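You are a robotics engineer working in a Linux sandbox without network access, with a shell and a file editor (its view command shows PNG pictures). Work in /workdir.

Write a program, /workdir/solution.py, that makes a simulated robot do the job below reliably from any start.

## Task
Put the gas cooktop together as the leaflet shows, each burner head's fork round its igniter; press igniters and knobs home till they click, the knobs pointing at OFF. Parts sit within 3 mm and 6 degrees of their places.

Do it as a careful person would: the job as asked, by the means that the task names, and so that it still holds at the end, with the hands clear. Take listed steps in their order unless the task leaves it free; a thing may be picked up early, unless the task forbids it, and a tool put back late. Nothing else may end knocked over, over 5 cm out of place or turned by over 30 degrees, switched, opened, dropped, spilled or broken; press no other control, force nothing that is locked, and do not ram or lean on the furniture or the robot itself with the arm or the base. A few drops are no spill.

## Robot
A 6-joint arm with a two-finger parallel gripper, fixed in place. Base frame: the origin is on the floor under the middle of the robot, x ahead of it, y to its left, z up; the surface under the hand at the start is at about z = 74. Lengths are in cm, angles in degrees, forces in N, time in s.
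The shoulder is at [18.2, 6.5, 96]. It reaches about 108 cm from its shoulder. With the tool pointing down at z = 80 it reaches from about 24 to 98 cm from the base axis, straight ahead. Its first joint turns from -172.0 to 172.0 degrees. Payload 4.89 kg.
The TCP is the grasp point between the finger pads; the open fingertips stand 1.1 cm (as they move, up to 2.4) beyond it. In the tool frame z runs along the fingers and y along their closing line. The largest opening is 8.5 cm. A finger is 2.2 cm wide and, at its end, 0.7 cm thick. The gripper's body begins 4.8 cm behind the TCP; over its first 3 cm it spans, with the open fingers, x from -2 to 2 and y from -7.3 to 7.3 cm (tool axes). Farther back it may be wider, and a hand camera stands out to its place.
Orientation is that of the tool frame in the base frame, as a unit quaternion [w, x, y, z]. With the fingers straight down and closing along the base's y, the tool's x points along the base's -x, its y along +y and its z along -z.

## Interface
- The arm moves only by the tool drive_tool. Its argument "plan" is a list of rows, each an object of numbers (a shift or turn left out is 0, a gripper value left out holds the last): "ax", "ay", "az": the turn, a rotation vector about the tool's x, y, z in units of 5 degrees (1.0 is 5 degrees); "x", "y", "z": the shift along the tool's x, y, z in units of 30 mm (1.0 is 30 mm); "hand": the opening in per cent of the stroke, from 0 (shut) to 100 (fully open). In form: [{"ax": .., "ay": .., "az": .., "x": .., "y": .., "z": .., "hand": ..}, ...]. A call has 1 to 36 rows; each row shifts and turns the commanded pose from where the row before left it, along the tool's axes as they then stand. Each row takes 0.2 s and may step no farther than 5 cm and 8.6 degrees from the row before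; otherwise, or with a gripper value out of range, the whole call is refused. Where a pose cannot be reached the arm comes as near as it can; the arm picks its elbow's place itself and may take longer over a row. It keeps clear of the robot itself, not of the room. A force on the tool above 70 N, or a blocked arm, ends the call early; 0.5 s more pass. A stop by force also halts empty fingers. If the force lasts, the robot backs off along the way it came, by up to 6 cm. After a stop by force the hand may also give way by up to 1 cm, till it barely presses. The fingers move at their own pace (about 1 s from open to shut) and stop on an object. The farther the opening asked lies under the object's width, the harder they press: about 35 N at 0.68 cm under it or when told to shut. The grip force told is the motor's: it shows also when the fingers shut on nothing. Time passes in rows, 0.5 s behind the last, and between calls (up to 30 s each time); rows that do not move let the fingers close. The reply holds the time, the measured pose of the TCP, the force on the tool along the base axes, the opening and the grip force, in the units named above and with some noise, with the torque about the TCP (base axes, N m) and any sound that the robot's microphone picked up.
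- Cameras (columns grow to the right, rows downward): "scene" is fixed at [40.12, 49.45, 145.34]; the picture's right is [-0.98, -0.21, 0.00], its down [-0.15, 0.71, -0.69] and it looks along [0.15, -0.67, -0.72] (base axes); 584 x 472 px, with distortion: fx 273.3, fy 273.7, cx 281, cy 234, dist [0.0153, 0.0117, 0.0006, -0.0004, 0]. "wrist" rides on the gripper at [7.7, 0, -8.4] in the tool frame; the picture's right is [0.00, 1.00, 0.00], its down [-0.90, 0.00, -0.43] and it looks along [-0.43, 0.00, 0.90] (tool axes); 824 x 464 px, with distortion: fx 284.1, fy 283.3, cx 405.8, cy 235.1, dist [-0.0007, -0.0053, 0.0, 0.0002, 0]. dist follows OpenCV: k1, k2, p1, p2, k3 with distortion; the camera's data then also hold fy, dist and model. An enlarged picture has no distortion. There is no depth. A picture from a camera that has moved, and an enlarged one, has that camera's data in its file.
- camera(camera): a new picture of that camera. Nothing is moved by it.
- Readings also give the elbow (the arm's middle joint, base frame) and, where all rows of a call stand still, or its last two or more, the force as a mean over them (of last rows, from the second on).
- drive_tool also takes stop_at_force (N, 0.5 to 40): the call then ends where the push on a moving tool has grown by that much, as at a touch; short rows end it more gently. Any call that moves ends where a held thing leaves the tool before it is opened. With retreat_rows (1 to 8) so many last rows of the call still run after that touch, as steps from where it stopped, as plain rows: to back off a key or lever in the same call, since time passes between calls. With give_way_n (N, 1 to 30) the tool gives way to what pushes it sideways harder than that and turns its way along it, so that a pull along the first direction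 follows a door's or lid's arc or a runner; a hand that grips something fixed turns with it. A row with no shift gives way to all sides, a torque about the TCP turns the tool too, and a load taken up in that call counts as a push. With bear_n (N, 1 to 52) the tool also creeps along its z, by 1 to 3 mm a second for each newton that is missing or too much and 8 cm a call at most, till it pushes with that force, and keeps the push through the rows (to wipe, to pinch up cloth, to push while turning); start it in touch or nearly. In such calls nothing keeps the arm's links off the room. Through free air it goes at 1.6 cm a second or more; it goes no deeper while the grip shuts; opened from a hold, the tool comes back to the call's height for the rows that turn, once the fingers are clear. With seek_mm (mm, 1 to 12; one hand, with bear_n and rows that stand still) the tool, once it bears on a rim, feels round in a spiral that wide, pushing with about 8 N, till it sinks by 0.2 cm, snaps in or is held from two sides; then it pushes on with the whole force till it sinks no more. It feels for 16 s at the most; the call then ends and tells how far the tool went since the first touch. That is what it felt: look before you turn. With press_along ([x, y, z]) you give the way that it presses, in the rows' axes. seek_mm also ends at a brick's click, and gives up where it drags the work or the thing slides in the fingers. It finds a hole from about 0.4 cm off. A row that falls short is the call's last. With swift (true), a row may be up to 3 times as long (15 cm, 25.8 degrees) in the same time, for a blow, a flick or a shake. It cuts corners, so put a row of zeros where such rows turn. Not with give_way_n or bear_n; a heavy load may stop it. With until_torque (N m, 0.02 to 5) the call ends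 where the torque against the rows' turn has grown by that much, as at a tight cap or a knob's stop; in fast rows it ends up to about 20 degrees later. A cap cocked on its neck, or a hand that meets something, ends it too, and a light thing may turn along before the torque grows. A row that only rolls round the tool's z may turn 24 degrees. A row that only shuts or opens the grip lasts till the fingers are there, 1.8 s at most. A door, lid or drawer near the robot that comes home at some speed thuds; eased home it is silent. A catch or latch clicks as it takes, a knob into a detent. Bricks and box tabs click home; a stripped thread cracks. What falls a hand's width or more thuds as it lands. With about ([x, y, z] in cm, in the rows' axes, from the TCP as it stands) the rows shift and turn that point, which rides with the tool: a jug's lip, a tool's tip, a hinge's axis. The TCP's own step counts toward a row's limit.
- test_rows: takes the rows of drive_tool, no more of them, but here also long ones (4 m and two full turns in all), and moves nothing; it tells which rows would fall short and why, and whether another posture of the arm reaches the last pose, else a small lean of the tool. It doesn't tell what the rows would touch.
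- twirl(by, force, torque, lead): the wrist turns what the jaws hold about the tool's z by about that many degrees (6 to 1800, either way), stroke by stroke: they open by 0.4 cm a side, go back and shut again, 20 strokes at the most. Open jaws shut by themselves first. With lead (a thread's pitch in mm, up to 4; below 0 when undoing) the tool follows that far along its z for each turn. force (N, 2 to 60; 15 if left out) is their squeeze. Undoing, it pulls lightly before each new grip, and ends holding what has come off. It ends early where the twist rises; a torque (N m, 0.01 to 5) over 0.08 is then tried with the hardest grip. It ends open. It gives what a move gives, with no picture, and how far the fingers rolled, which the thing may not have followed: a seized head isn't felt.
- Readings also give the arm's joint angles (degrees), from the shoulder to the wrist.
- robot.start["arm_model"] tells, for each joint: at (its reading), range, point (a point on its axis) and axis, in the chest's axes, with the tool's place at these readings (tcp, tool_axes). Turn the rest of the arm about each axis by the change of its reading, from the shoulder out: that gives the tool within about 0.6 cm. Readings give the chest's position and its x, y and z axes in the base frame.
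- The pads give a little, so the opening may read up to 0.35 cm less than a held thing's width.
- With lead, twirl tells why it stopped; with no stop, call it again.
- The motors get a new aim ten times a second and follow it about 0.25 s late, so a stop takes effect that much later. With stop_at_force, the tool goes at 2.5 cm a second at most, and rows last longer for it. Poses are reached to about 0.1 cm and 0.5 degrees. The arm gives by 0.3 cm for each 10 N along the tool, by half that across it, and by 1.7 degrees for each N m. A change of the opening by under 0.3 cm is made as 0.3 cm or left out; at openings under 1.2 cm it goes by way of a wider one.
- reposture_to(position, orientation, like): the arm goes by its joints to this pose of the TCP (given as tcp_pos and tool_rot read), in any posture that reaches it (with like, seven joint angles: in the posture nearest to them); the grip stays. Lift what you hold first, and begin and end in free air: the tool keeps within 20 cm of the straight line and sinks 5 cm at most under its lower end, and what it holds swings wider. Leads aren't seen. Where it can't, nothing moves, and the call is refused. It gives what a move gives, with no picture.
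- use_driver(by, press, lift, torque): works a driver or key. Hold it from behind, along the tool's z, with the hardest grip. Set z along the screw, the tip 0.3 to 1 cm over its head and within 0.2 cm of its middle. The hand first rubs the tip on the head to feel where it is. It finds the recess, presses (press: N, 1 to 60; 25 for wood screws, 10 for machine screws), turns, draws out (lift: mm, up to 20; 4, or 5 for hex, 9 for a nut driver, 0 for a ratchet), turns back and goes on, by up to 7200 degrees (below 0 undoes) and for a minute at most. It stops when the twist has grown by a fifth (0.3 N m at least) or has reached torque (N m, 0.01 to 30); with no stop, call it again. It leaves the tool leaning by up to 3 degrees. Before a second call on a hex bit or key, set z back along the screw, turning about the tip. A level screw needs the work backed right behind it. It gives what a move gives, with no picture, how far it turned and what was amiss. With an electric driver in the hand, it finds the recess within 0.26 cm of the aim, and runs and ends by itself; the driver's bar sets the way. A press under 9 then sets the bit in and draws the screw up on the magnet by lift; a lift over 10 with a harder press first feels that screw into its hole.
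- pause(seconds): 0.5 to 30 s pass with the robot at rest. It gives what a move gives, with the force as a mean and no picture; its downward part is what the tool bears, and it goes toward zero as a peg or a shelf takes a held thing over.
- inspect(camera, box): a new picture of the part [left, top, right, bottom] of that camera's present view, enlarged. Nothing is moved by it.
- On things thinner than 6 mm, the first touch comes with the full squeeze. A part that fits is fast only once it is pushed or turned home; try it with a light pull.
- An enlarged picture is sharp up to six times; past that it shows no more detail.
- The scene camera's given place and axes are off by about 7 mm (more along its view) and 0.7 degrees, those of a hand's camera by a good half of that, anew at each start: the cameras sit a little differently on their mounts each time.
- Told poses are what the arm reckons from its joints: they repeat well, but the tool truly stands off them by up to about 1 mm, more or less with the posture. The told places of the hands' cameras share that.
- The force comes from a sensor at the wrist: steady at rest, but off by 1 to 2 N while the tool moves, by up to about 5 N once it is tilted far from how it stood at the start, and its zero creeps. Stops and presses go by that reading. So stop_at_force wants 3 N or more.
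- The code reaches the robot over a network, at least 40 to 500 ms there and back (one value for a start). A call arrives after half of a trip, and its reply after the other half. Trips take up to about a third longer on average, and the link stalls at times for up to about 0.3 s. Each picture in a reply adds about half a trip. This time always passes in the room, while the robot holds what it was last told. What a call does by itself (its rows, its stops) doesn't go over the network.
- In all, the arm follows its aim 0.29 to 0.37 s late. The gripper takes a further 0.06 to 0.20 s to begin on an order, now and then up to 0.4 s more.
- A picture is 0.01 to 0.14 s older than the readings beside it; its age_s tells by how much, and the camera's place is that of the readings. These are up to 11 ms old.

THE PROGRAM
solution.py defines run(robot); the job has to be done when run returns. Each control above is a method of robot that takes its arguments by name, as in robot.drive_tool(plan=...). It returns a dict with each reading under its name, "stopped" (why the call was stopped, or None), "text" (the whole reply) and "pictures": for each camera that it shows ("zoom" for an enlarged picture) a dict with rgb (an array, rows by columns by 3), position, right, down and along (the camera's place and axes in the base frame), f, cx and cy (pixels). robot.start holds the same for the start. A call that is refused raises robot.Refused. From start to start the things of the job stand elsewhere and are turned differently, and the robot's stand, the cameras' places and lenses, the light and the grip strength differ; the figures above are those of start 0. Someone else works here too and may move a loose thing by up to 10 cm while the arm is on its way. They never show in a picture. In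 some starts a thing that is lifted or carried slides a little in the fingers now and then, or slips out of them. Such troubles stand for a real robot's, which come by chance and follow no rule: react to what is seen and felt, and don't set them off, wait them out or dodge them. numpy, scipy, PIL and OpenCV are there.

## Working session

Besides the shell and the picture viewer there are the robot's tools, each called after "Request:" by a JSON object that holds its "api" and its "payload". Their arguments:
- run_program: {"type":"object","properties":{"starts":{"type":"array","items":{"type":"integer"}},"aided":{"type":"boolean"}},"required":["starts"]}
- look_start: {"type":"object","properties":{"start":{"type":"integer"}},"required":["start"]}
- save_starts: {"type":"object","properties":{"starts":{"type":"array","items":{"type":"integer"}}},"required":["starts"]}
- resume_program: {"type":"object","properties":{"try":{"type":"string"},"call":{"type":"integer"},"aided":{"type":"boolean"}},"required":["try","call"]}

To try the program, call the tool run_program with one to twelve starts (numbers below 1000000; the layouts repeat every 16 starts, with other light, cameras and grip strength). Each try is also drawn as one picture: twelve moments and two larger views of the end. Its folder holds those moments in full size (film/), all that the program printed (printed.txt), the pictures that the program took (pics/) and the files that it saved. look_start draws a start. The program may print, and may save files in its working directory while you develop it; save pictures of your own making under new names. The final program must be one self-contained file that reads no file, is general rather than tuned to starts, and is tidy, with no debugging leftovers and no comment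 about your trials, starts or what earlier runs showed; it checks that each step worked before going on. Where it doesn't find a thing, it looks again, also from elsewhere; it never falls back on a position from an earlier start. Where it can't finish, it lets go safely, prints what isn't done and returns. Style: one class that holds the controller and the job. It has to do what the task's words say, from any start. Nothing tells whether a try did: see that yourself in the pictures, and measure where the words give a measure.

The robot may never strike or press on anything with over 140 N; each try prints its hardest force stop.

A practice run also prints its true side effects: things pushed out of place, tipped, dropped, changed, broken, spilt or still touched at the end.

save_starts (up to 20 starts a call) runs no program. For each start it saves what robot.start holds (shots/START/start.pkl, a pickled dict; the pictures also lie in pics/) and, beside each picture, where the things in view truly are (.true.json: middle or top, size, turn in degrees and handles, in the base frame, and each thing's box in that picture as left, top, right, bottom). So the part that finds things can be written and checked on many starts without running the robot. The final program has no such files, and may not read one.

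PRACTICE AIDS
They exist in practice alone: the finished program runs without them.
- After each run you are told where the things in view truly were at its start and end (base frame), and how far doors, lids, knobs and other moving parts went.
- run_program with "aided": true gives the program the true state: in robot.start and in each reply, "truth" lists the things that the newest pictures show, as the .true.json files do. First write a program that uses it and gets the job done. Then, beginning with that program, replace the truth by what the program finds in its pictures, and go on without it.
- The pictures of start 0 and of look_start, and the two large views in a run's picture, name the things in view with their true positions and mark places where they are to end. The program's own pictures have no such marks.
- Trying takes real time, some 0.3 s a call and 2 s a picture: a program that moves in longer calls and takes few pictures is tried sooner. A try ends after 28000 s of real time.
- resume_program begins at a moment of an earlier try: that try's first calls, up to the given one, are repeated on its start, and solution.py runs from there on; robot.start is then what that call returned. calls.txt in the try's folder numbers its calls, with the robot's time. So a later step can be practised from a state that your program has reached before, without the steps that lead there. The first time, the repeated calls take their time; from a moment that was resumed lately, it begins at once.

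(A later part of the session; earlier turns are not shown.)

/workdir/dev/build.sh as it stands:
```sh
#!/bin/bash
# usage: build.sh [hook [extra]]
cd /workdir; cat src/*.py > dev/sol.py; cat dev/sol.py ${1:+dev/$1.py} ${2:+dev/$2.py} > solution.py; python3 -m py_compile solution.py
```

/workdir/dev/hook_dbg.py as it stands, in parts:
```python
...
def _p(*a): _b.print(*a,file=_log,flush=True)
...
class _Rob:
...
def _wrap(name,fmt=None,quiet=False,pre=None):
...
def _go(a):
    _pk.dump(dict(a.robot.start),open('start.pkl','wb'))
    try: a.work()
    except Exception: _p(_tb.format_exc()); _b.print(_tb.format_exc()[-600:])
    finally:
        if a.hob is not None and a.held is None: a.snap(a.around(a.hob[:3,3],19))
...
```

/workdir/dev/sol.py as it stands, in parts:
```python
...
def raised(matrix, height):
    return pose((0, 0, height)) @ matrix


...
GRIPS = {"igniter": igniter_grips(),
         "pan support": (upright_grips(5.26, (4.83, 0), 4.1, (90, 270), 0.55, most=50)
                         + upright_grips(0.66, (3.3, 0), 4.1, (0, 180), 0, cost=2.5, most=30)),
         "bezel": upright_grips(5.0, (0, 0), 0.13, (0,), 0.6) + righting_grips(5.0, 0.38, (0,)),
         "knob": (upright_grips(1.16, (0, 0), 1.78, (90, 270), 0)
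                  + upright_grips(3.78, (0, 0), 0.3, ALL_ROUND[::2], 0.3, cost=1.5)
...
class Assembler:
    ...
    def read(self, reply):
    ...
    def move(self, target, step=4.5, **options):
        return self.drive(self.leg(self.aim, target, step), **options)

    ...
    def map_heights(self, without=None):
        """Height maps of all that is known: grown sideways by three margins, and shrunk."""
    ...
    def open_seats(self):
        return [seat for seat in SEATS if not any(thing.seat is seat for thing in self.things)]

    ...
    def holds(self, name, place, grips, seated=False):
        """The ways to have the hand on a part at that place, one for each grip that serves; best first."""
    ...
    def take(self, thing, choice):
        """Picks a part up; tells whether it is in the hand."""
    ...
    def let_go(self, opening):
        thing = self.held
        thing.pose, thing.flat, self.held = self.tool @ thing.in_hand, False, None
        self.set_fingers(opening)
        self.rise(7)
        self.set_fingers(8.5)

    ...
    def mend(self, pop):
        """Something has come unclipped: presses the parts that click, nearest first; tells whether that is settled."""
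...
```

```bash
cd /workdir && cat src/d_job.py
```

```text
    # ------------------------------------------------------------ keeping track of the parts

    def missing(self):
        names = [thing.name for thing in self.things]
        return [name for name, model in KINDS.items() if names.count(name) < model.count]

    def open_seats(self):
        return [seat for seat in SEATS if not any(thing.seat is seat for thing in self.things)]

    def on_seat(self, place, seat):
        miss, period = inv(self.hob @ seat.place) @ place, KINDS[seat.name].period
        twist = abs((heading(miss[:3, 0]) + period / 2) % period - period / 2) if period else 0
        return norm(miss[:3, 3]) < 0.27 and max(between(miss[:3, 2], UP), twist) < 4.5

    def lose(self, thing):
        """Takes a part off the list, to be looked for near where it last was."""
        self.things = [other for other in self.things if other is not thing]
        self.strays.append((thing.name, thing.pose))

    def close_up(self, name, place, margin=0.8):
        points = carry(place, hull_of(name))
        return self.snap(np.vstack([points + margin * step for step in (*np.eye(3), *-np.eye(3))]))

    def confirm(self, thing):
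        """Measures a part anew from where the hand is; tells whether it is still in its place."""
        picture = self.close_up(thing.name, thing.pose)
        if thing.flat:
            place, score = self.fit_resting(picture, thing.name, thing.pose, 0.5, thing)
        else:
            place, score = self.fit_part([picture], thing.name, thing.pose, NEAR, 0.4, thing)
        if thing.seat:
            return score > SURE and self.on_seat(place, thing.seat)
        if score > SURE:
            thing.pose, thing.score = place, max(score, thing.score)
        return score > SURE

    def verify(self, thing):
        """Confirms a part from here, or else from other sides; failing that, it counts as lost."""
        if self.confirm(thing) or any(self.view(thing.pose[:3, 3], 32, turn, SLANTS) and self.confirm(thing)
                                      for turn in (45, -45)):
            return True
        self.lose(thing)
        return False

    def enter(self, name, place, flat, score):
        """Lists a part; where that makes one too many, the loose one that showed least well is struck off."""
        thing = Record(name=name, pose=place, flat=flat, seat=None, score=score)
        self.things.append(thing)
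        same = [other for other in self.things if other.name == name]
        if len(same) > KINDS[name].count:
            weakest = min((other for other in same if not other.seat), key=lambda other: other.score)
            self.things = [other for other in self.things if other is not weakest]
        return thing

    def note(self, found):
        """Has a closer look at each find, in both sizes where there are two, and lists those that bear it."""
        found = sorted(found, key=lambda entry: -entry[0])
        while found:
            _, name, place = found[0]
            near = [norm(entry[2][:3, 3] - place[:3, 3]) < 1.2 for entry in found]
            rivals = {other: entry[2] for entry, close in zip(found[::-1], near[::-1]) if close
                      for other in KINDS if other.split()[-1] == entry[1].split()[-1]}
            found = [entry for entry, close in zip(found, near) if not close]
            if not self.vacant(place, KINDS[name].radius) or not set(rivals) & set(self.missing()):
                continue
            picture = self.close_up(max(rivals, key=lambda name: KINDS[name].radius), place, 1.0)
            fits = {name: self.fit_resting(picture, name, place, 0.4) for name, place in rivals.items()}
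            name = max(fits, key=lambda name: fits[name][1])
            if fits[name][1] > SURE:
                self.enter(name, fits[name][0], True, fits[name][1])

    def examine(self, name, rough):
        """Makes out from two sides how a fallen part lies, and lists it if that holds up."""
        middle, first = carry(rough, middle_of(name)), self.close_up(name, rough, 1.5)
        guesses = self.attitudes(first, name, rough)
        side = np.cross(middle - self.arm.base, middle - self.eye(first)[:3, 3])[2]
        if not guesses or not self.view(middle, 32, np.copysign(60, -side), SLANTS):
            return False
        fit = self.triangulate([first, self.close_up(name, guesses[0], 2.5)], name, guesses)
        if fit.score < SURE:
            return False
        place = fit.place
        thing = self.enter(name, place, False, fit.score)
        for seat in self.open_seats():
            if seat.name == name and self.on_seat(place, seat) and (not seat.clicks or id(seat) in self.clicked):
                thing.seat = seat
        for level in (self.hob[2, 3] - DECK, self.hob[2, 3]):
            flat = laid_flat(name, place, level)
            if not thing.seat and abs(flat[2, 3] - place[2, 3]) < 0.3 and between(flat[:3, 2], place[:3, 2]) < 5:
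                thing.pose, thing.flat = flat, True
        return True

    def patches(self):
        spots = ((0, -19), (-36, -12), (-36, 14), (36, -12), (36, 14), (0, 18), (22, 2), (-22, 2),
                 (-52, 0), (-20, -22), (20, -22), (52, 0), (52, 24), (22, 26), (-22, 26), (-52, 24))
        return [carry(self.bench, (x, y, -DECK)) for x, y in spots]

    def survey(self):
        """Looks at one patch of the table after another until all parts are listed."""
        for point in self.patches():
            if self.missing() and self.view(point, 42):
                self.note(self.scan(self.snap(self.around(point, 19)), point, 30))

    def disturbed(self, picture, point):
        """The listed things near the point that should show in the picture and do not."""
        doubtful = []
        for thing in self.things:
            hull = carry(thing.pose, hull_of(thing.name))
            shows = (inside(picture, to_pixels(picture, carry(inv(self.eye(picture)), hull)))
                     & ~self.hidden(picture, hull, self.screens(picture, thing)))
            if (norm(thing.pose[:2, 3] - point[:2]) < 18 and shows.mean() > 0.7
                    and self.fit_part([picture], thing.name, thing.pose, NEAR, 0.3, thing)[1] < SURE
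                    and not self.confirm(thing)):
                doubtful.append(thing)
        return doubtful

    def search(self, name, last):
        """Looks for a missing part, however it may lie: at and round its last pose first, then all over."""
        self.map_heights()
        if (name in self.missing() and abs(self.headroom(carry(last, hull_of(name)), TIGHT) + 0.5) < 1
                and self.view(last[:3, 3], 32, 0, SLANTS) and self.examine(name, last)):
            return
        last = np.array([*last[:2, 3], self.hob[2, 3] - DECK])
        others = sorted([self.hob[:3, 3] - DECK * UP] + self.patches(), key=lambda point: norm(point - last))
        for point, turn in [(last, 0), (last, 50), (last, -50)] + [(point, 0) for point in others]:
            if name not in self.missing():
                return
            if not self.view(point, 40, turn):
                continue
            picture = self.snap(self.around(point, 19))
            self.note(self.scan(picture, point, 30))
            doubtful = self.disturbed(picture, point) if turn == 0 else []
            if name in self.missing():
                tried = []
                for fit in self.scan_fallen(picture, name, point, 24):
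                    middle = carry(fit.place, middle_of(name))
                    if len(tried) < 3 and all(norm(middle[:2] - other[:2]) > 2 for other in tried):
                        if (not tried or self.travel(picture.tool)) and self.examine(name, fit.place):
                            break
                        tried.append(middle)
            for thing in doubtful:
                self.verify(thing)

    # ------------------------------------------------------------ choosing a hold

    def holds(self, name, place, grips, seated=False):
        """The ways to have the hand on a part at that place, one for each grip that serves; best first."""
        turns, found = np.arange(0, 360, KINDS[name].period or 15), []
        for hold in grips:
            choices = []
            for turn in turns:
                tool = raised(place, hold.drop * seated) @ spin(turn) @ hold.tool @ inv(self.fingers)
                slope = abs(tool[2, 1])
                if tool[2, 2] > -0.5 or slope > 0.45:
                    continue
                arm = self.posture(tool)
                shut = carry(tool @ self.fingers, hand_points(hold.width, reach_of(hold.width))[0])
                if not (arm.fits and self.posture(raised(tool, 9)).fits) or self.headroom(shut, TIGHT) < 0:
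                    continue
                strain = (abs(arm.roll) / 200) ** 2 + max(0, 30 - arm.bend) / 15 + 3 * slope
                for play in ((0.9, 0.5) if seated else (1.8, 1.0, 0.6)):
                    opening = min(8.4, max(1.7, hold.width + play))
                    cost = self.crowding(tool, hand_points(opening, reach_of(hold.width))) + strain + 0.3 / play
                    if cost < np.inf and slope < play / 4:
                        choices.append(Record(cost=cost, turn=turn, opening=opening, grip=hold))
            found += sorted(choices, key=lambda choice: choice.cost)[:1]
        return sorted(found, key=lambda choice: choice.cost + choice.grip.cost)

    def pair(self, sources, targets):
        """The cheapest grip that serves at both ends; one that has failed costs more."""
        pairs = [Record(cost=a.cost + b.cost + a.grip.cost + 1.5 * self.failed.count(id(a.grip)), source=a, target=b)
                 for a, b in product(sources, targets) if a.grip is b.grip]
        return min(pairs, key=lambda pair: pair.cost, default=Record(cost=np.inf))

    def inland(self, point):
        """How far a point lies within the area that the parts have shown to be table."""
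        outline = cv2.convexHull(self.ground[:, :2].astype(np.float32))
        return cv2.pointPolygonTest(outline, (float(point[0]), float(point[1])), True)

    def free_spots(self, thing, margin):
        """Places on the table, among the parts, where this one could be put down; nearest first."""
        room, spots = KINDS[thing.name].radius + margin, []
        grid = [carry(self.bench, (x, y, -DECK)) for x, y in product(range(-48, 49, 2), range(-24, 13, 2))]
        for spot in sorted(grid, key=lambda spot: norm(spot - thing.pose[:3, 3])):
            if (self.inland(spot) > 0.3 and all(norm(spot - other) > 4 for other in spots)
                    and self.headroom(np.vstack([self.around(spot, room * k / 3) for k in (1, 2, 3)]), WIDE) > -0.1):
                spots.append(spot)
        return spots[:25]

    def stopovers(self, thing, sources, targets):
        """For one free spot after another, the plans to lay the part there and take it anew."""
        model = KINDS[thing.name]
        grips = list({id(choice.grip): choice.grip for choice in sources[:30] + targets[:30]}.values())
        for spot in self.free_spots(thing, 1.5):
            plans = []
            for turn in range(0, model.period or 1 + 359 * (model.rest[2, 2] < 0.5), 30):
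                goal = pose(spot, (0, 0, turn)) @ model.rest
                stops = self.holds(thing.name, goal, grips)
                plan = self.pair(sources, stops)
                plan.cost = 1.5 + 0.5 * plan.cost + self.pair(stops, targets).cost
                plan.goal, plan.seat, plan.topples = goal, None, False
                plans.append(plan)
            yield plans

    def rightings(self, thing, sources):
        """Likewise, to turn a fallen part as far upright as the hand can, and let it settle."""
        for spot in self.free_spots(thing, 2.5):
            plans = []
            for source, lean, azimuth in product(sources[:20], (15, 30, 45, 55, 63), range(0, 360, 30)):
                tilt = source.grip.tilt - np.copysign(lean, source.grip.tilt)
                if 25 < abs(tilt) < 59:
                    goal = facing(azimuth, tilt) @ inv(source.grip.tool)
                    hull = carry(goal, hull_of(thing.name))
                    goal = pose(spot - (*hull.mean(0)[:2], hull[:, 2].min())) @ goal
                    plan = self.pair([source], self.holds(thing.name, goal, [source.grip]))
                    plan.cost += lean / 15
                    plan.goal, plan.seat, plan.topples = goal, None, True
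                    plans.append(plan)
            yield plans

    @staticmethod
    def cheapest(best, batches, enough):
        for plans in batches:
            best = min([best] + plans, key=lambda plan: plan.cost)
            if best.cost < enough:
                break
            enough += 0.25
        return best

    def plan(self, thing, seat):
        """How to take the part and where to: its seat, or else a place for taking it anew."""
        self.map_heights(thing)
        goal, grips = self.hob @ seat.place, GRIPS[thing.name]
        sources = self.holds(thing.name, thing.pose, grips)
        targets = self.holds(thing.name, goal, [hold for hold in grips if not hold.righting], True)
        best = self.pair(sources, targets)
        best.goal, best.seat, best.topples = goal, seat, False
        if best.cost > 2.5 and sources and targets:
            best = self.cheapest(best, self.stopovers(thing, sources, targets), 3)
        if best.cost == np.inf:
            best = self.cheapest(best, self.rightings(thing, [s for s in sources if s.grip.righting]), 5)
        return best

    def way_out(self, thing):
        """For a part on its side with no room round it: where to set the shut fingertips on it, and their stroke."""
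        hull, axis = carry(thing.pose, hull_of(thing.name)), thing.pose[:3, 2]
        top = hull[hull[:, 2] > hull[:, 2].max() - 0.05].mean(0)
        tips, reach = hand_points(0, reach_of(0)), reach_of(0)
        ways = sorted((sign * unit(np.cross(axis, UP)) for sign in (1, -1)), key=lambda way: -self.inland(top + way))
        for length, way in product((1, 1.5, 2, 3, 4), ways * int(abs(axis[2]) < 0.3)):
            steps = [pose(share * way) for share in np.linspace(0.5, length, 6)]
            if (all(self.headroom(carry(step, hull), TIGHT) > -0.15 for step in steps)
                    and self.holds(thing.name, steps[-1] @ thing.pose, GRIPS[thing.name])):
                for back, along, turn in product((0.6, 0.3, 0, -0.3), (0, 0.35, -0.35), (0, 180)):
                    tool = pose(top - back * way) @ facing(heading(way) + turn) @ pose((0, along, -reach))
                    tool, roll = tool @ inv(self.fingers), pose(min(length, 0.9 + back) * way)
                    if all(self.possible(stop) and self.crowding(stop, tips) < np.inf
                           for stop in (tool, roll @ tool, roll @ roll @ tool)):
                        return Record(offset=tool[:3, 3] - thing.pose[:3, 3], tool=tool, roll=roll)
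        return None

    # ------------------------------------------------------------ taking and setting down

    def roll_out(self, thing):
        """Rolls a part towards where it can be taken; tells whether there was a way to try."""
        self.map_heights(thing)
        way = self.way_out(thing)
        if way is None or not self.travel(raised(way.tool, 7)):
            return False
        if self.verify(thing) and self.travel(raised(way.tool, 7)):
            way.tool[:3, 3] = thing.pose[:3, 3] + way.offset
            self.set_fingers(0)
            if self.descend(way.tool, (3, 0.5), step=0.5, stop_at_force=5):
                self.descend(way.tool, (-0.6,), step=0.1, stop_at_force=3)
                self.bear(3, path=self.leg(self.aim, way.roll @ way.roll @ self.aim, 0.15))
                self.move(raised(self.aim, 0.6), step=0.1)
            self.rise(7)
            self.set_fingers(8.5)
            thing.pose = way.roll @ thing.pose
            self.lose(thing)
        return True

    def take(self, thing, choice):
        """Picks a part up; tells whether it is in the hand."""
        thing.pose = thing.pose @ spin(choice.turn)
        hold = choice.grip.tool @ inv(self.fingers)
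        hover = raised(thing.pose @ hold, 7)
        if not self.travel(hover):
            self.failed.append(id(choice.grip))
            return False
        if not self.verify(thing) or norm(turn_of(inv(hover) @ thing.pose @ hold)) > 20:
            return False
        if norm((self.tool - hover)[:3, 3]) > 1 and not self.travel(hover):
            return False
        self.set_fingers(choice.opening)
        target = thing.pose @ hold
        if self.move(raised(target, 5), step=1.0) and self.descend(target, (1.5, 0), step=0.5, stop_at_force=5):
            self.set_fingers(0)
            if max(0.2, choice.grip.width - 0.55) < self.width < choice.grip.width + 0.3:
                thing.in_hand = inv(self.tool) @ thing.pose
                thing.in_hand[1, 3] = inv(hold)[1, 3]
                thing.grip, thing.taken_at, self.held = choice.grip, self.tool, thing
                return True
            self.set_fingers(choice.opening)
        self.rise(7)
        self.set_fingers(8.5)
        self.failed.append(id(choice.grip))
        self.lose(thing)
        return False

    def holding(self):
        """Whether the part is still in the hand; one that has slipped out counts as lost."""
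        thing = self.held
        if thing is not None and ("left the tool" in str(self.reply["stopped"])
                                  or self.width < max(0.2, thing.grip.width - 0.55)):
            self.let_go(thing.grip.width + 0.8)
            self.lose(thing)
        return self.held is not None

    def gauge(self):
        """Measures how the part sits in the fingers, where it may have slid."""
        thing = self.held
        for margin, spread, reach in ((0.8, NEAR, 0.4), (2.0, (0.4, 0.05, 0.4, 2, 7, 3), 1.5)):
            picture = self.close_up(thing.name, self.tool @ thing.in_hand, margin)
            guess = picture.tool @ thing.in_hand
            pads = picture.tool @ pose((0, 0, reach_of(self.width) - 0.5))
            place, score = self.fit_part([picture], thing.name, guess, spread, reach, thing,
                                         None if spread is NEAR else pads)
            if spread is not NEAR:
                place, score = self.fit_part([picture], thing.name, place, NEAR, 0.3, thing)
            if score > SURE + 0.2 * (spread is NEAR):
                thing.in_hand = inv(picture.tool) @ place
                return True
        return False

    @staticmethod
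    def askew(thing):
        """By how much a held part has turned in the fingers."""
        return norm(turn_of(thing.in_hand @ thing.grip.tool))

    def sight_hob(self, point):
        """How far the cooktop seems shifted from here, near a point on it; None if it is not there."""
        picture = self.snap(self.around(point, 9))
        place, quality = self.fit([(picture, self.screens(picture, HOB))], HOB, self.hob,
                                  (0.1, 0.1, 0.02, 0, 0, 0.15), 0.35, pose(point))
        return place @ inv(self.hob) if quality.inner > 0.5 else None

    def let_go(self, opening):
        thing = self.held
        thing.pose, thing.flat, self.held = self.tool @ thing.in_hand, False, None
        self.set_fingers(opening)
        self.rise(7)
        self.set_fingers(8.5)

    def bear(self, force, seek=0, path=()):
        """Pushes straight down with that force, feeling round for a hole or going along a path if given."""
        options = {"seek_mm": seek} if seek else {}
        self.drive([self.aim] * (8 if force < 10 else 12) + list(path), bear_n=force,
                   press_along=(-self.aim[2, :3]).tolist(), **options)

    def ease(self, force):
        """Takes that push off again."""
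        self.move(raised(self.aim, 0.02 * force))

    def press_home(self):
        """Pushes harder and harder until the part clicks."""
        for force in (14, 22, 32, 42):
            self.bear(force)
            if not self.holding():
                return False
            self.read(self.robot.pause(seconds=0.5))
            if "snap" in self.sounds or "click" in self.sounds:
                break
        self.ease(force)
        return "snap" in self.sounds or "click" in self.sounds

    def press_again(self, thing):
        """Tells whether a seated part clicked anew; None if it could not be taken hold of."""
        self.map_heights(thing)
        grips = [hold for hold in GRIPS[thing.name] if not hold.righting]
        choices = self.holds(thing.name, raised(thing.pose, -0.3), grips)
        if not (choices and self.take(thing, choices[0])):
            return None
        self.sounds = ""
        clicked = self.press_home()
        if self.holding():
            self.let_go(choices[0].opening)
            thing.pose = self.hob @ thing.seat.place
        return clicked

    def mend(self, pop):
        """Something has come unclipped: presses the parts that click, nearest first; tells whether that is settled."""
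        clipped = [thing for thing in self.things if thing.seat and thing.seat.clicks]
        for thing in sorted(clipped, key=lambda thing: norm(thing.pose[:3, 3] - pop.place)):
            if id(thing) not in pop.ruled_out:
                clicked = self.press_again(thing)
                if clicked:
                    return True
                if clicked is not None:
                    pop.ruled_out.append(id(thing))
        return all(id(thing) in pop.ruled_out for thing in clipped)

    def lower(self, goal, seat, feel):
        """Lowers the held part until it stands, feeling for the way in if allowed; tells whether it is down."""
        target = goal @ inv(self.held.in_hand)
        drop, entry = (self.held.grip.drop, seat.entry) if seat else (0, 0.3)
        slack = drop + (0.5 if not seat else entry / 2 if seat.clicks else 0.2)
        self.sounds = ""
        if not (self.possible(target) and self.descend(target, (entry + 0.7, entry + 0.3), step=0.4, stop_at_force=6)):
            return False
        self.descend(target, [drop - 0.05 if drop else -0.25], step=0.12, stop_at_force=4)
        pushed = 0
        for force, seek in ((5, 0), (8, 3))[:1 + feel]:
            if seat and self.holding() and self.tool[2, 3] - target[2, 3] > slack:
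                self.bear(force, seek)
                pushed = 0 if self.reply["stopped"] else force
        if not self.holding() or (seat and "pop" in self.sounds) or self.tool[2, 3] - target[2, 3] > slack:
            return False
        if seat and seat.clicks:
            return self.press_home()
        if pushed:
            self.ease(pushed)
        return True

    def set_down(self, plan):
        """Takes the held part to the plan's goal and lets it go there; tells whether that worked."""
        thing, seat, self.sounds = self.held, plan.seat, ""
        for attempt in range(3):
            goal = (self.hob @ seat.place if seat else plan.goal) @ spin(plan.target.turn)
            hover = raised(goal, (seat.entry if seat else 0.3) + 1.0)
            arrived = self.travel(hover @ inv(thing.in_hand))
            if self.holding() and arrived:
                shift = self.sight_hob(goal[:3, 3]) if seat else np.eye(4)
                if shift is None and attempt == 0:
                    self.place_hob()
                else:
                    goal = goal if shift is None else shift @ goal
                    self.gauge()
                    feel = attempt == 2 or bool(seat and seat.clicks)
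                    if self.askew(thing) <= 18 and self.lower(goal, seat, feel) and self.holding():
                        self.let_go(plan.target.opening)
                        thing.pose, thing.flat, thing.seat = goal, seat is None, seat
                        return True
            if self.holding():
                self.rise(3)
            if not self.holding() or (seat and "pop" in self.sounds) or self.askew(thing) > 18:
                break
        return False

    def put_back(self):
        """Sets the held part down, however it now sits in the fingers, where it was taken."""
        thing = self.held
        self.map_heights()
        sag = max(0, -self.headroom(carry(thing.taken_at @ thing.in_hand, hull_of(thing.name)), SUNK))
        self.travel(raised(thing.taken_at, 2 + sag))
        if self.holding():
            self.move(raised(self.aim, thing.taken_at[2, 3] - self.aim[2, 3]), step=0.3, stop_at_force=6)
            self.let_go(thing.grip.width + 0.8)
            self.lose(thing)

    # ------------------------------------------------------------ the job

    def advance(self, seat):
        """Brings a part one move nearer to the seat; tells whether there was a way to try."""
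        if not any(thing.name == seat.name and not thing.seat for thing in self.things):
            self.search(seat.name, self.hob @ seat.place)
        loose = [thing for thing in self.things if thing.name == seat.name and not thing.seat]
        for thing in sorted(loose, key=lambda thing: norm((thing.pose - self.hob @ seat.place)[:3, 3])):
            plan = self.plan(thing, seat)
            if plan.cost == np.inf:
                continue
            if not self.take(thing, plan.source):
                return True
            self.clicked = [key for key in self.clicked if key != id(seat)]
            if not self.set_down(plan):
                if self.held is not None:
                    self.failed.append(id(thing.grip))
                    self.put_back()
            elif plan.topples:
                self.lose(thing)
            elif plan.seat:
                self.clicked.append(id(seat))
                self.verify(thing)
            return True
        if any(self.roll_out(thing) for thing in loose):
            return True
        for thing in loose:
            self.lose(thing)
        return False

    def place_hob(self):
        return self.find_hob() and self.calibrate()

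    def prepare(self):
        """Finds the cooktop, the leaflet and the parts, and measures the hand and its camera."""
        self.set_fingers(8.5)
        if not self.find_hob():
            return False
        self.bench = min((self.hob @ spin(turn) for turn in (0, 90, 180, 270)),
                         key=lambda frame: between(frame[:3, 1], self.hob[:3, 3] - self.arm.base))
        self.find_leaflet()
        if not (self.calibrate() or self.place_hob()):
            return False
        self.bench[2, 3] = self.hob[2, 3]
        self.find_fingers()
        self.survey()
        self.strays = [(name, pose(self.patches()[0] + 10 * UP)) for name in self.missing() if name in GRIPS]
        self.ground = np.array([self.hob[:3, 3]] + [thing.pose[:3, 3] for thing in self.things])
        return True

    def review(self):
        """Looks the finished cooktop over; tells whether all parts still sit in their places."""
        for burner in BURNERS:
            self.view(carry(self.hob, (burner.centre[0], 0, 1)), 34, tilts=SLANTS)
            for thing in list(self.things):
                if thing.seat and thing.seat.size == burner.size:
                    self.verify(thing)
        return not self.open_seats()

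    def assemble(self):
        moves, dead_ends, reviews = [], 0, 0
        for _ in range(70):
            for _ in range(6):
                if self.strays:
                    self.search(*self.strays.pop(0))
            pops, self.pops = self.pops, []
            self.pops.extend(pop for pop in pops if not self.mend(pop))
            if not self.open_seats():
                reviews += 1
                if self.review() and (reviews > 3 or not self.pops):
                    return
                continue
            seat = self.open_seats()[0]
            moves.append(id(seat))
            if moves.count(id(seat)) == 1:
                self.failed, dead_ends = [], 0
            dead_ends += not self.advance(seat)
            if dead_ends > 2 or moves.count(id(seat)) > 14:
                return

    def work(self):
        try:
            if self.prepare():
                self.assemble()
            else:
                print("The cooktop was not found.")
        except self.robot.Refused as refusal:
            print("The robot refused a move:", refusal)
            self.aim = self.tool.copy()
            if self.held is not None:
                self.put_back()
        if self.bench is not None:
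            self.view(self.hob[:3, 3], 42)
        for seat in self.open_seats():
            print(f"Not done: the {seat.name.removeprefix(seat.size).strip()} of the {seat.size} burner.")
        if self.pops:
            print("Not done: an igniter or a knob has come unclipped and could not be pressed home again.")


def run(robot):
    Assembler(robot).work()
```

```bash
cd /workdir && cat dev/hook_dbg.py; cat dev/x_drop.py; cat dev/an.sh
```

```text
import time as _t, pickle as _pk, builtins as _b, traceback as _tb
np.set_printoptions(precision=2,suppress=True,linewidth=170,legacy='1.25')
_log=open('log.txt','w')
def _p(*a): _b.print(*a,file=_log,flush=True)
def _ps(m): return '(%.2f %.2f %.2f|%.1f %.1f %.1f)'%(*m[:3,3],*turn_of(m))
def _pt(m): return '(%.1f %.1f %.2f tilt %.0f)'%(*m[:3,3],between(m[:3,2],UP))
class _Rob:
    def __init__(s,r): s._r=r; s.n=0; s.start=r.start; s.Refused=r.Refused
    def __getattr__(s,k):
        f=getattr(s._r,k)
        def g(**kw):
            s.n+=1; o=f(**kw); s.last=o
            if kw.get('plan',[{}])[0].get('hand')==0: s.shut=o['width']
            if k not in('camera','inspect'):
                opt=' '.join('%s=%s'%(a[:4],b) for a,b in kw.items() if a not in('plan','press_along'))
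                st=(o.get('stopped') or '').split(';')[0].replace('the force on the tool changed by as much as was asked','touch').replace('stopped in ','')
                if st or o.get('heard') or 'bear_n' in kw: _p('   #%d'%s.n,opt,'stop:',st,'F',o['force'],'w',o['width'],'z',o['tcp_pos'][2],o.get('heard',''))
            return o
        return g
class Dev(Assembler):
    quiet=False
    def picture(self,data):
        p=Assembler.picture(data); p.rgb=data['rgb']; p.n=getattr(self.robot,'n',0); return p
    def dump(self,tag,**k):
        cl=lambda p:{a:b for a,b in vars(p).items() if a not in('tone','colour','edges','rays','layers')}
        k={a:([cl(q) for q in b] if a=='pictures' else b) for a,b in k.items()}
        _pk.dump(dict(k,things=[dict(name=t.name,pose=t.pose,flat=t.flat,seat=next((i for i,x in enumerate(SEATS) if x is t.seat),None)) for t in self.things if t is not self.held],hob=self.hob,bench=self.bench,fixtures=[p for _,p in self.fixtures],me=self.mount_error,mount=self.mount,offset=self.offset,fingers=self.fingers,ground=self.ground),open('%s%03d.pkl'%(tag,self.robot.n),'wb'))
    def fit(self,views,shape,guess,spread,reach,frame,gap=0.15):
        place,q=super().fit(views,shape,guess,spread,reach,frame,gap)
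        if not self.quiet:
            name=next((n for n,m in KINDS.items() if m.shape is shape),'hob' if shape is HOB else '?')
            picture,screens=views[-1]
            _p('   fit#%d %s d=%s o%.2f i%.2f s%.2f g%.2f'%(picture.n,name,_ps(inv(guess)@place),q.outline,q.inner,q.shown,norm(picture.gap)),'mark %.2f'%self.mark_shows(picture,place) if name=='knob' else '')
            im=np.ascontiguousarray(picture.rgb).copy(); seen=inv(self.eye(picture))@place
            pts=edges_of(shape,inv(seen)[:3,3],gap)[0]; pts=pts[~self.hidden(picture,carry(place,pts),screens)]
            for u,v in to_pixels(picture,carry(seen,pts)):
                if 0<=u<im.shape[1] and 0<=v<im.shape[0]: cv2.circle(im,(int(round(u)),int(round(v))),1,(255,0,255),-1)
            cv2.imwrite('fit%03d.jpg'%picture.n,im[...,::-1])
            if q.outline+q.inner<1.5 and name!='?': self.dump('weak',pictures=[p for p,_ in views],name=name,guess=guess,place=place,spread=spread,reach=reach,frame=frame)
        return place,q
def _wrap(name,fmt=None,quiet=False,pre=None):
    f=getattr(Dev,name)
    def g(self,*a,**k):
        if pre: pre(self,*a,**k)
        old=self.quiet; self.quiet=old or quiet; t=_t.process_time()
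        r=f(self,*a,**k); self.quiet=old; t=_t.process_time()-t
        if fmt:
            m=fmt(self,r,*a,**k)
            if m is not None: _p('#%d %s %s'%(self.robot.n,name,m),'[%.0fs]'%t if t>3 else '')
        return r
    setattr(Dev,name,g)
_rel=lambda s,m:_ps(inv(s.hob)@m)
_rt=lambda s,m:_pt(inv(s.hob)@m)
_wrap('scan',lambda s,r,*a:[(round(x[0],2),x[1]) for x in r],True)
_wrap('scan_fallen',lambda s,r,p,n,*a:(n,[(round(x.score,2),round(x.weight,1),_rt(s,x.place)) for x in r[:4]]),True,lambda s,p,n,c,r:s.dump('hunt',pictures=[p],name=n,centre=c,radius=r))
_wrap('attitudes',lambda s,r,*a:[_rt(s,x) for x in r[:2]],True,lambda s,p,n,m:s.dump('att',pictures=[p],name=n,rough=m))
_wrap('triangulate',lambda s,r,*a:r.score and (round(r.score,2),round(r.weight,1),_rt(s,r.place)),True,lambda s,p,n,g:s.dump('tri',pictures=p,name=n,guesses=g))
_wrap('examine',lambda s,r,*a:r and (_rt(s,s.things[-1].pose),'flat' if s.things[-1].flat else '','SEATED' if s.things[-1].seat else ''))
_wrap('disturbed',lambda s,r,*a:[t.name for t in r] or None,True)
_wrap('find_hob',lambda s,r:r,True); _wrap('find_leaflet',lambda s,r:[_ps(inv(s.bench)@p) for _,p in s.fixtures],True)
_wrap('calibrate',lambda s,r:(r,_ps(s.hob),_ps(s.mount_error),s.mount[:3,3],s.offset)); _wrap('find_fingers',lambda s,r:_ps(s.fingers))
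_wrap('survey',lambda s,r:'missing %s'%s.missing())
_wrap('search',lambda s,r,n,l:'%s missing %s'%(n,s.missing()))
_wrap('lose',lambda s,r,t:'LOST %s at %s'%(t.name,_rt(s,t.pose)))
_wrap('plan',lambda s,r,t,seat:'%s at %s cost %.1f '%(t.name,_rt(s,t.pose),r.cost)+('' if r.cost==np.inf else 'w%.1f tilt %.0f->%.0f open %.1f %s'%(r.source.grip.width,between((t.pose@spin(r.source.turn)@r.source.grip.tool)[:3,2],-UP),between((r.goal@spin(r.target.turn)@r.source.grip.tool)[:3,2],-UP),r.source.opening,'seat' if r.seat else 'STAGE '+_rt(s,r.goal))),pre=lambda s,t,seat:s.dump('plan',thing=[i for i,x in enumerate(s.things) if x is t][0],seat=[i for i,x in enumerate(SEATS) if x is seat][0]))
_wrap('take',lambda s,r,*a:(r,'w',getattr(s.robot,'shut',None)))
_wrap('gauge',lambda s,r:None if r else 'GAUGE FAILED')
_wrap('lower',lambda s,r,g,seat,f:(r,_ps(inv(g)@s.tool@s.held.in_hand) if s.held else '','Fz',s.force[2]))
_wrap('set_down',lambda s,r,*a:None if r else r)
_wrap('press_again',lambda s,r,t:'%s %s %s'%(t.name,r,s.sounds))
_wrap('port_turn',lambda s,r,*a:None if s.quiet or abs(r)<1 else '%.1f'%r)
_wrap('fork_turn',lambda s,r,*a:None if s.quiet or r==0 else str(r))
_wrap('way_out',lambda s,r,t:r and (_rel(s,r.tool),(inv(s.hob)@r.roll@s.hob)[:2,3]))
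_wrap('roll_out',lambda s,r,t:r)
_wrap('put_back',lambda s,r:'')
_wrap('verify',lambda s,r,t:None if r else r)
_wrap('travel',lambda s,r,t:None if r else r)
_wrap('review',lambda s,r:r)
_wrap('advance',lambda s,r,seat:'==== %s %s %s open %d t=%.0f cpu=%.0f'%(seat.size,seat.name,r,len(s.open_seats()),s.reply['t'],_t.process_time()))
def _descend(self,target,heights,**o):
    for h in heights:
        ok=Assembler.descend(self,target,[h],**o)
        if self.held is not None: _p('   stage h=%.2f err'%h,self.tool[:3,3]-raised(target,h)[:3,3],turn_of(self.tool@inv(target)),'F',self.force)
        if not ok: return False
    return True
Dev.descend=_descend
def _go(a):
    _pk.dump(dict(a.robot.start),open('start.pkl','wb'))
    try: a.work()
    except Exception: _p(_tb.format_exc()); _b.print(_tb.format_exc()[-600:])
    finally:
        if a.hob is not None and a.held is None: a.snap(a.around(a.hob[:3,3],19))
def run(robot): _go(Dev(_Rob(robot)))
# practice only: lets parts fall on purpose to exercise the recovery
class Drop(Dev):
    drops={}
    def travel(self,target):
        if self.held is not None and self.drops.get(len(self.open_seats()),0)<1 and self.rng.random()<0.8:
            self.drops[len(self.open_seats())]=1
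            self.map_heights(); way=self.route(self.aim,target)
            if way:
                way=way[:2+int(self.rng.random()*(len(way)-3))]; poses=[self.aim]
                for tool in way: poses+=self.leg(poses[-1],tool,2.5)
                if not self.drive(poses[1:]): return False
                if KINDS[self.held.name].radius<5:
                    t=raised(self.aim,2+2*self.rng.random())@pitch(self.rng.uniform(-45,45))
                    if self.posture(t).fits and self.room(t,self.skin())>0: self.move(t)
                _p('#%d INJECT DROP'%self.robot.n,self.held.name,_rt(self,self.tool@self.held.in_hand))
                self.set_fingers(self.held.grip.width+1.2); self.reply['stopped']='left the tool'
                return False
        return super().travel(target)
def run(robot):
    a=Drop(_Rob(robot)); a.rng=np.random.default_rng(int(abs(robot.start['tcp_pos'][0])*1000)); _go(a)
#!/bin/bash
# anomalies only, for each run dir given
for r in "$@"; do echo "== $r"; head -3 /workdir/runs/$r/printed.txt
python3 - $r <<'Q'
import sys,re
t=open('/workdir/runs/'+sys.argv[1]+'/log.txt').read()
on=False; out=[]
for l in t.split('\n'):
    if 'survey' in l:
        on=True
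        if 'missing []' in l: continue
    if 'calibrate' in l and 'True' in l and not on: continue
    if not on and not re.search('False|Trace|Error|stop: row',l): continue
    m=re.search(r'fit#.* o([\d.]+) i([\d.]+)',l)
    if m and (float(m[1])+float(m[2])>1.32 or ' hob ' in l): continue
    if re.search(r'take \(True|stage h=|touch F|scan \[|====|lower \(True|plan .*seat (\[\d+s\])?$|port_turn|fork_turn None|review True|attitudes|triangulate \(|search .* missing \[\]|travel False|set_down False',l): continue
    if 'bear=' in l and not re.search('seek|pop|thud|left the',l): continue
    if l.strip(): out.append(l[:150].replace('large','L').replace('small','S'))
print('\n'.join(out[:int(__import__('os').environ.get('N',25))]))
Q
done
```

```bash
cd /workdir && cat > dev/x_pop.py <<'E'
# practice only: unclips a seated igniter / knob on purpose to exercise mend()
class Pop(Dev):
    done=()
    def advance(self,seat):
        r=super().advance(seat); n=len(self.open_seats())
        name={8:'igniter',0:'knob'}.get(n)
        if name and n not in self.done:
            self.done+=(n,)
            thing=[t for t in self.things if t.name==name and t.seat][0]
            self.map_heights(thing)
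            ch=self.holds(name,raised(thing.pose,-0.3),[h for h in GRIPS[name] if not h.righting])
            if ch and self.take(thing,ch[0]):
                for k in range(8):
                    self.move(raised(self.aim,0.12)); self.read(self.robot.pause(seconds=0.5))
                    if self.pops: break
                _p('#%d INJECT POP'%self.robot.n,name,len(self.pops),k)
                self.let_go(ch[0].opening); thing.pose=self.hob@thing.seat.place
        return r
_wrap('mend',lambda s,r,p:r)
def run(robot): _go(Pop(_Rob(robot)))
E
dev/build.sh hook_dbg x_pop && echo ok; python3 - <<'E'
import ast,re
src=open('/workdir/dev/sol.py').read()
t=ast.parse(src)
defs=[n.name for n in ast.walk(t) if isinstance(n,(ast.FunctionDef,ast.ClassDef))]
names=[n.id for n in ast.walk(t) if isinstance(n,ast.Name) and isinstance(n.ctx,ast.Load)]+[n.attr for n in ast.walk(t) if isinstance(n,ast.Attribute) and isinstance(n.ctx,ast.Load)]
print('unused defs',[d for d in defs if d not in names])
st=set([n.id for n in ast.walk(t) if isinstance(n,ast.Name) and isinstance(n.ctx,ast.Store)]+[n.attr for n in ast.walk(t) if isinstance(n,ast.Attribute) and isinstance(n.ctx,ast.Store)])
print('unused stores',[s for s in st if s not in names])
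for f in ast.walk(t):
    if isinstance(f,ast.FunctionDef):
        used={n.id for n in ast.walk(f) if isinstance(n,ast.Name) and isinstance(n.ctx,ast.Load)}
        u=[a.arg for a in f.args.args if a.arg not in used]+[n.id for n in ast.walk(f) if isinstance(n,ast.Name) and isinstance(n.ctx,ast.Store) and n.id not in used and n.id!='_']
        if u: print(f.name,u)
import collections
print(collections.Counter(len(l)//5*5 for l in src.split('\n') if len(l)>100))
E
```

```text
ok
unused defs ['run', '__init__']
unused stores ['_']
Counter({100: 44, 105: 38, 110: 22, 115: 7})
```

Request:
{"api": "run_program", "payload": {"starts": [19,22]}}

```text
start 19: the program ran to its end; ended at 2617 s after 1455 calls; force stops 0; side effects: none; picture: runs/033_start19/film.png
truly, at the start (base frame, cm): two-burner cooktop body middle [69.9, -31.4, 77.6], turned -134.0 degrees; large drip ring middle [96.6, 14.5, 74.6], turned -166.0 degrees; large burner head middle [88.8, -15.3, 75.0], turned -148.0 degrees; large flame cap middle [81.0, 7.1, 74.7], turned 144.0 degrees; pan support middle [101.8, -7.8, 76.7], turned -50.0 degrees; chrome bezel middle [66.7, -6.7, 74.4], turned -157.0 degrees; small drip ring middle [23.1, -47.7, 74.6], turned -102.0 degrees; small burner head middle [47.0, -40.6, 75.0], turned 109.0 degrees; small flame cap middle [41.7, -51.7, 74.7], turned -76.0 degrees; pan support middle [52.2, -64.5, 76.7], turned 24.0 degrees; chrome bezel middle [41.7, -30.1, 74.4], turned -116.0 degrees; gas knob middle [82.4, -7.4, 75.5], turned -119.0 degrees; white igniter middle [60.2, -16.1, 74.6], turned 163.0 degrees; gas knob middle [32.4, -39.1, 75.5], turned 54.0 degrees; white igniter middle [52.6, -20.4, 74.6], turned -27.0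 degrees
truly, at the end (base frame, cm): two-burner cooktop body middle [69.9, -31.5, 77.6], turned -134.0 degrees; large drip ring middle [78.3, -28.1, 79.6], turned 165.0 degrees; large burner head middle [78.3, -28.8, 81.0], turned -91.0 degrees; large flame cap middle [78.4, -28.2, 82.1], turned 96.0 degrees; pan support middle [78.2, -28.1, 81.7], turned -44.0 degrees; chrome bezel middle [69.7, -19.8, 79.4], turned -171.0 degrees; small drip ring middle [66.9, -40.0, 79.6], turned -55.0 degrees; small burner head middle [66.9, -40.7, 81.0], turned -90.0 degrees; small flame cap middle [66.9, -40.1, 82.1], turned -45.0 degrees; pan support middle [67.0, -40.0, 81.7], turned 46.0 degrees; chrome bezel middle [58.2, -31.7, 79.4], turned -99.0 degrees; gas knob middle [69.6, -19.8, 81.4], turned -134.0 degrees; white igniter middle [67.0, -43.2, 81.4], turned -104.0 degrees; gas knob middle [58.3, -31.6, 81.4], turned -134.0 degrees; white igniter middle [78.3, -31.8, 81.4], turned -106.0 degrees; gas cooktop leaflet middle [94.9, -45.4, 87.3], turned -140.0 degrees
truly, parts that move: red mailer right inner wall turns from 90 (shut) to 0 (open) degrees: 0 at the start, 0 to 0 on the way, 0 at the end; red mailer right wall top turns from 90 (shut) to 0 (open) degrees: 0 at the start, 0 to 0 on the way, 0 at the end
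Not done: an igniter or a knob has come unclipped and could not be pressed home again.

start 22: the program ran to its end; ended at 880 s after 431 calls; force stops 0; side effects: none; picture: runs/033_start22/film.png
truly, at the start (base frame, cm): two-burner cooktop body middle [68.6, -15.0, 77.6], turned -137.0 degrees; large drip ring middle [89.2, 24.1, 74.6], turned -10.0 degrees; large burner head middle [93.7, 1.0, 75.0], turned 20.0 degrees; large flame cap middle [83.7, 4.4, 74.7], turned -125.0 degrees; pan support middle [107.9, 12.9, 76.7], turned -100.0 degrees; chrome bezel middle [75.6, 13.1, 74.4], turned 11.0 degrees; small drip ring middle [29.3, -33.5, 74.6], turned -150.0 degrees; small burner head middle [55.2, -37.0, 75.0], turned -70.0 degrees; small flame cap middle [44.5, -31.4, 74.7], turned 117.0 degrees; pan support middle [47.4, -56.8, 76.7], turned 108.0 degrees; chrome bezel middle [39.4, -21.2, 74.4], turned -159.0 degrees; gas knob middle [66.3, 10.0, 75.5], turned -127.0 degrees; white igniter middle [61.5, 4.2, 74.6], turned 42.0 degrees; gas knob middle [46.4, -11.2, 75.5], turned 174.0 degrees; white igniter middle [50.7, -2.5, 74.6], turned 21.0 degrees; poaching cup middle [29.9, -74.6, 76.3], turned -75.0 degrees
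truly, at the end (base frame, cm): two-burner cooktop body middle [68.6, -15.0, 77.6], turned -137.0 degrees; large drip ring middle [77.2, -12.1, 79.6], turned -41.0 degrees; large burner head middle [77.1, -12.9, 81.0], turned -93.0 degrees; large flame cap middle [77.2, -12.2, 82.1], turned 173.0 degrees; pan support middle [77.1, -12.1, 81.7], turned -137.0 degrees; chrome bezel middle [69.0, -3.3, 79.4], turned -22.0 degrees; small drip ring middle [65.1, -23.3, 79.6], turned -120.0 degrees; small burner head middle [65.1, -24.0, 81.0], turned -92.0 degrees; small flame cap middle [65.0, -23.3, 82.1], turned 130.0 degrees; pan support middle [65.1, -23.3, 81.7], turned 133.0 degrees; chrome bezel middle [56.9, -14.5, 79.4], turned -146.0 degrees; gas knob middle [69.0, -3.3, 81.4], turned -136.0 degrees; white igniter middle [77.0, -15.9, 81.4], turned 177.0 degrees; gas knob middle [57.0, -14.5, 81.4], turned -137.0 degrees; white igniter middle [65.0, -26.5, 81.4], turned 176.0 degrees; gas cooktop leaflet middle [90.0, -35.6, 87.3], turned -124.0 degrees
truly, parts that move: red mailer right inner wall turns from 90 (shut) to 0 (open) degrees: 0 at the start, 0 to 0 on the way, 0 at the end
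```

```bash
cd /workdir && for r in 033_start22 033_start19; do echo == $r; grep -nE "INJECT|mend|press_again|pop|review|LOST" runs/$r/log.txt | cut -c1-170 | head -70; done
```

```text
== 033_start22
123:#178 lose LOST small burner head at (17.7 5.1 2.59 tilt 0) 
153:#223 lose LOST igniter at (10.5 5.8 1.82 tilt 0) 
262:   #394  stop:  F [-0.2, 2.3, -0.8] w 1.2 z 84.9 pop
263:#395 INJECT POP knob 1 6
268:#413 press_again knob True snap 
269:#413 mend True 
284:#429 review True 
== 033_start19
122:   #174  stop:  F [-0.3, -2.6, 10.0] w 0.0 z 84.46 pop
124:#177 lose LOST igniter at (10.5 5.9 1.85 tilt 0) 
131:#191 lose LOST igniter at (10.5 5.8 1.81 tilt 0) 
133:#191 press_again igniter None popsnap 
140:   #207  stop:  F [0.2, -1.6, 23.2] w 1.17 z 82.63 pop
142:#210 press_again igniter False popsnap 
143:#210 mend False 
156:   #230  stop:  F [0.1, -0.7, 24.1] w 1.17 z 82.61 pop
158:#233 press_again igniter False popsnap 
165:   #249  stop:  F [1.7, -2.6, 22.8] w 1.17 z 82.64 pop
167:#252 press_again igniter False popsnap 
168:#252 mend True 
175:   #268  stop:  F [-1.5, 0.7, 23.4] w 1.17 z 83.88 pop
177:#271 press_again igniter False popsnap 
178:#271 mend True 
192:   #295  stop:  F [0.2, -1.9, 1.1] w 1.17 z 83.91 pop
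195:#301 press_again igniter True snap 
196:#301 mend True 
203:   #317  stop:  F [-1.4, 1.0, 22.1] w 1.17 z 83.86 pop
204:#320 press_again igniter False pop 
211:   #336  stop:  F [-3.6, -1.1, 23.6] w 1.17 z 82.59 pop
213:#339 press_again igniter False popsnap 
214:#339 mend True 
218:#352 press_again igniter True snap 
219:#352 mend True 
238:   #385  stop:  F [-0.1, -0.3, 24.0] w 1.17 z 82.59 pop
240:#388 press_again igniter False popsnap 
247:   #404  stop:  F [-0.2, -0.2, 22.7] w 1.21 z 82.59 pop
249:#407 press_again igniter False popsnap 
250:#407 mend True 
257:   #423  stop:  F [0.7, -0.3, 22.2] w 1.17 z 82.58 pop
258:#426 press_again igniter False pop 
265:   #442  stop:  F [0.6, -0.1, 24.1] w 1.17 z 82.59 pop
266:#445 press_again igniter False pop 
267:#445 mend True 
272:#460 press_again igniter True snap 
273:#460 mend True 
292:   #494  stop:  F [0.0, 0.6, 0.6] w 2.24 z 83.16 pop
293:#496 press_again igniter False pop 
298:#511 press_again igniter True snap 
299:#511 mend True 
306:   #527  stop:  F [1.9, -1.0, 23.1] w 1.17 z 82.59 pop
307:#530 press_again igniter False pop 
313:#548 press_again igniter True snap 
314:#548 mend True 
319:#563 press_again igniter True snap 
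320:#563 mend True 
327:   #580  stop:  F [0.3, -0.6, 0.6] w 2.24 z 83.21 pop
328:#582 press_again igniter False pop 
335:   #598  stop:  F [-0.8, -1.4, 22.8] w 1.17 z 82.56 pop
336:#601 press_again igniter False pop 
337:#601 mend True 
354:#633 press_again igniter True snap 
355:#633 mend True 
360:#648 press_again igniter True snap 
361:#648 mend True 
368:   #665  stop:  F [-0.6, 0.2, 0.8] w 2.24 z 83.11 pop
369:#667 press_again igniter False pop 
376:   #683  stop:  F [-2.1, -1.7, 23.2] w 1.17 z 82.61 pop
378:#686 press_again igniter False popsnap 
379:#686 mend True 
386:   #702  stop:  F [-0.7, 1.6, 23.1] w 1.17 z 82.6 pop
387:#705 press_again igniter False pop 
393:#723 press_again igniter True snap 
394:#723 mend True 
413:   #757  stop:  F [0.3, -0.1, 1.0] w 2.24 z 83.27 pop
414:#759 press_again igniter False pop 
419:#774 press_again igniter True snap 
420:#774 mend True 
427:   #790  stop:  F [-0.8, -3.0, 23.6] w 1.17 z 82.59 pop
```

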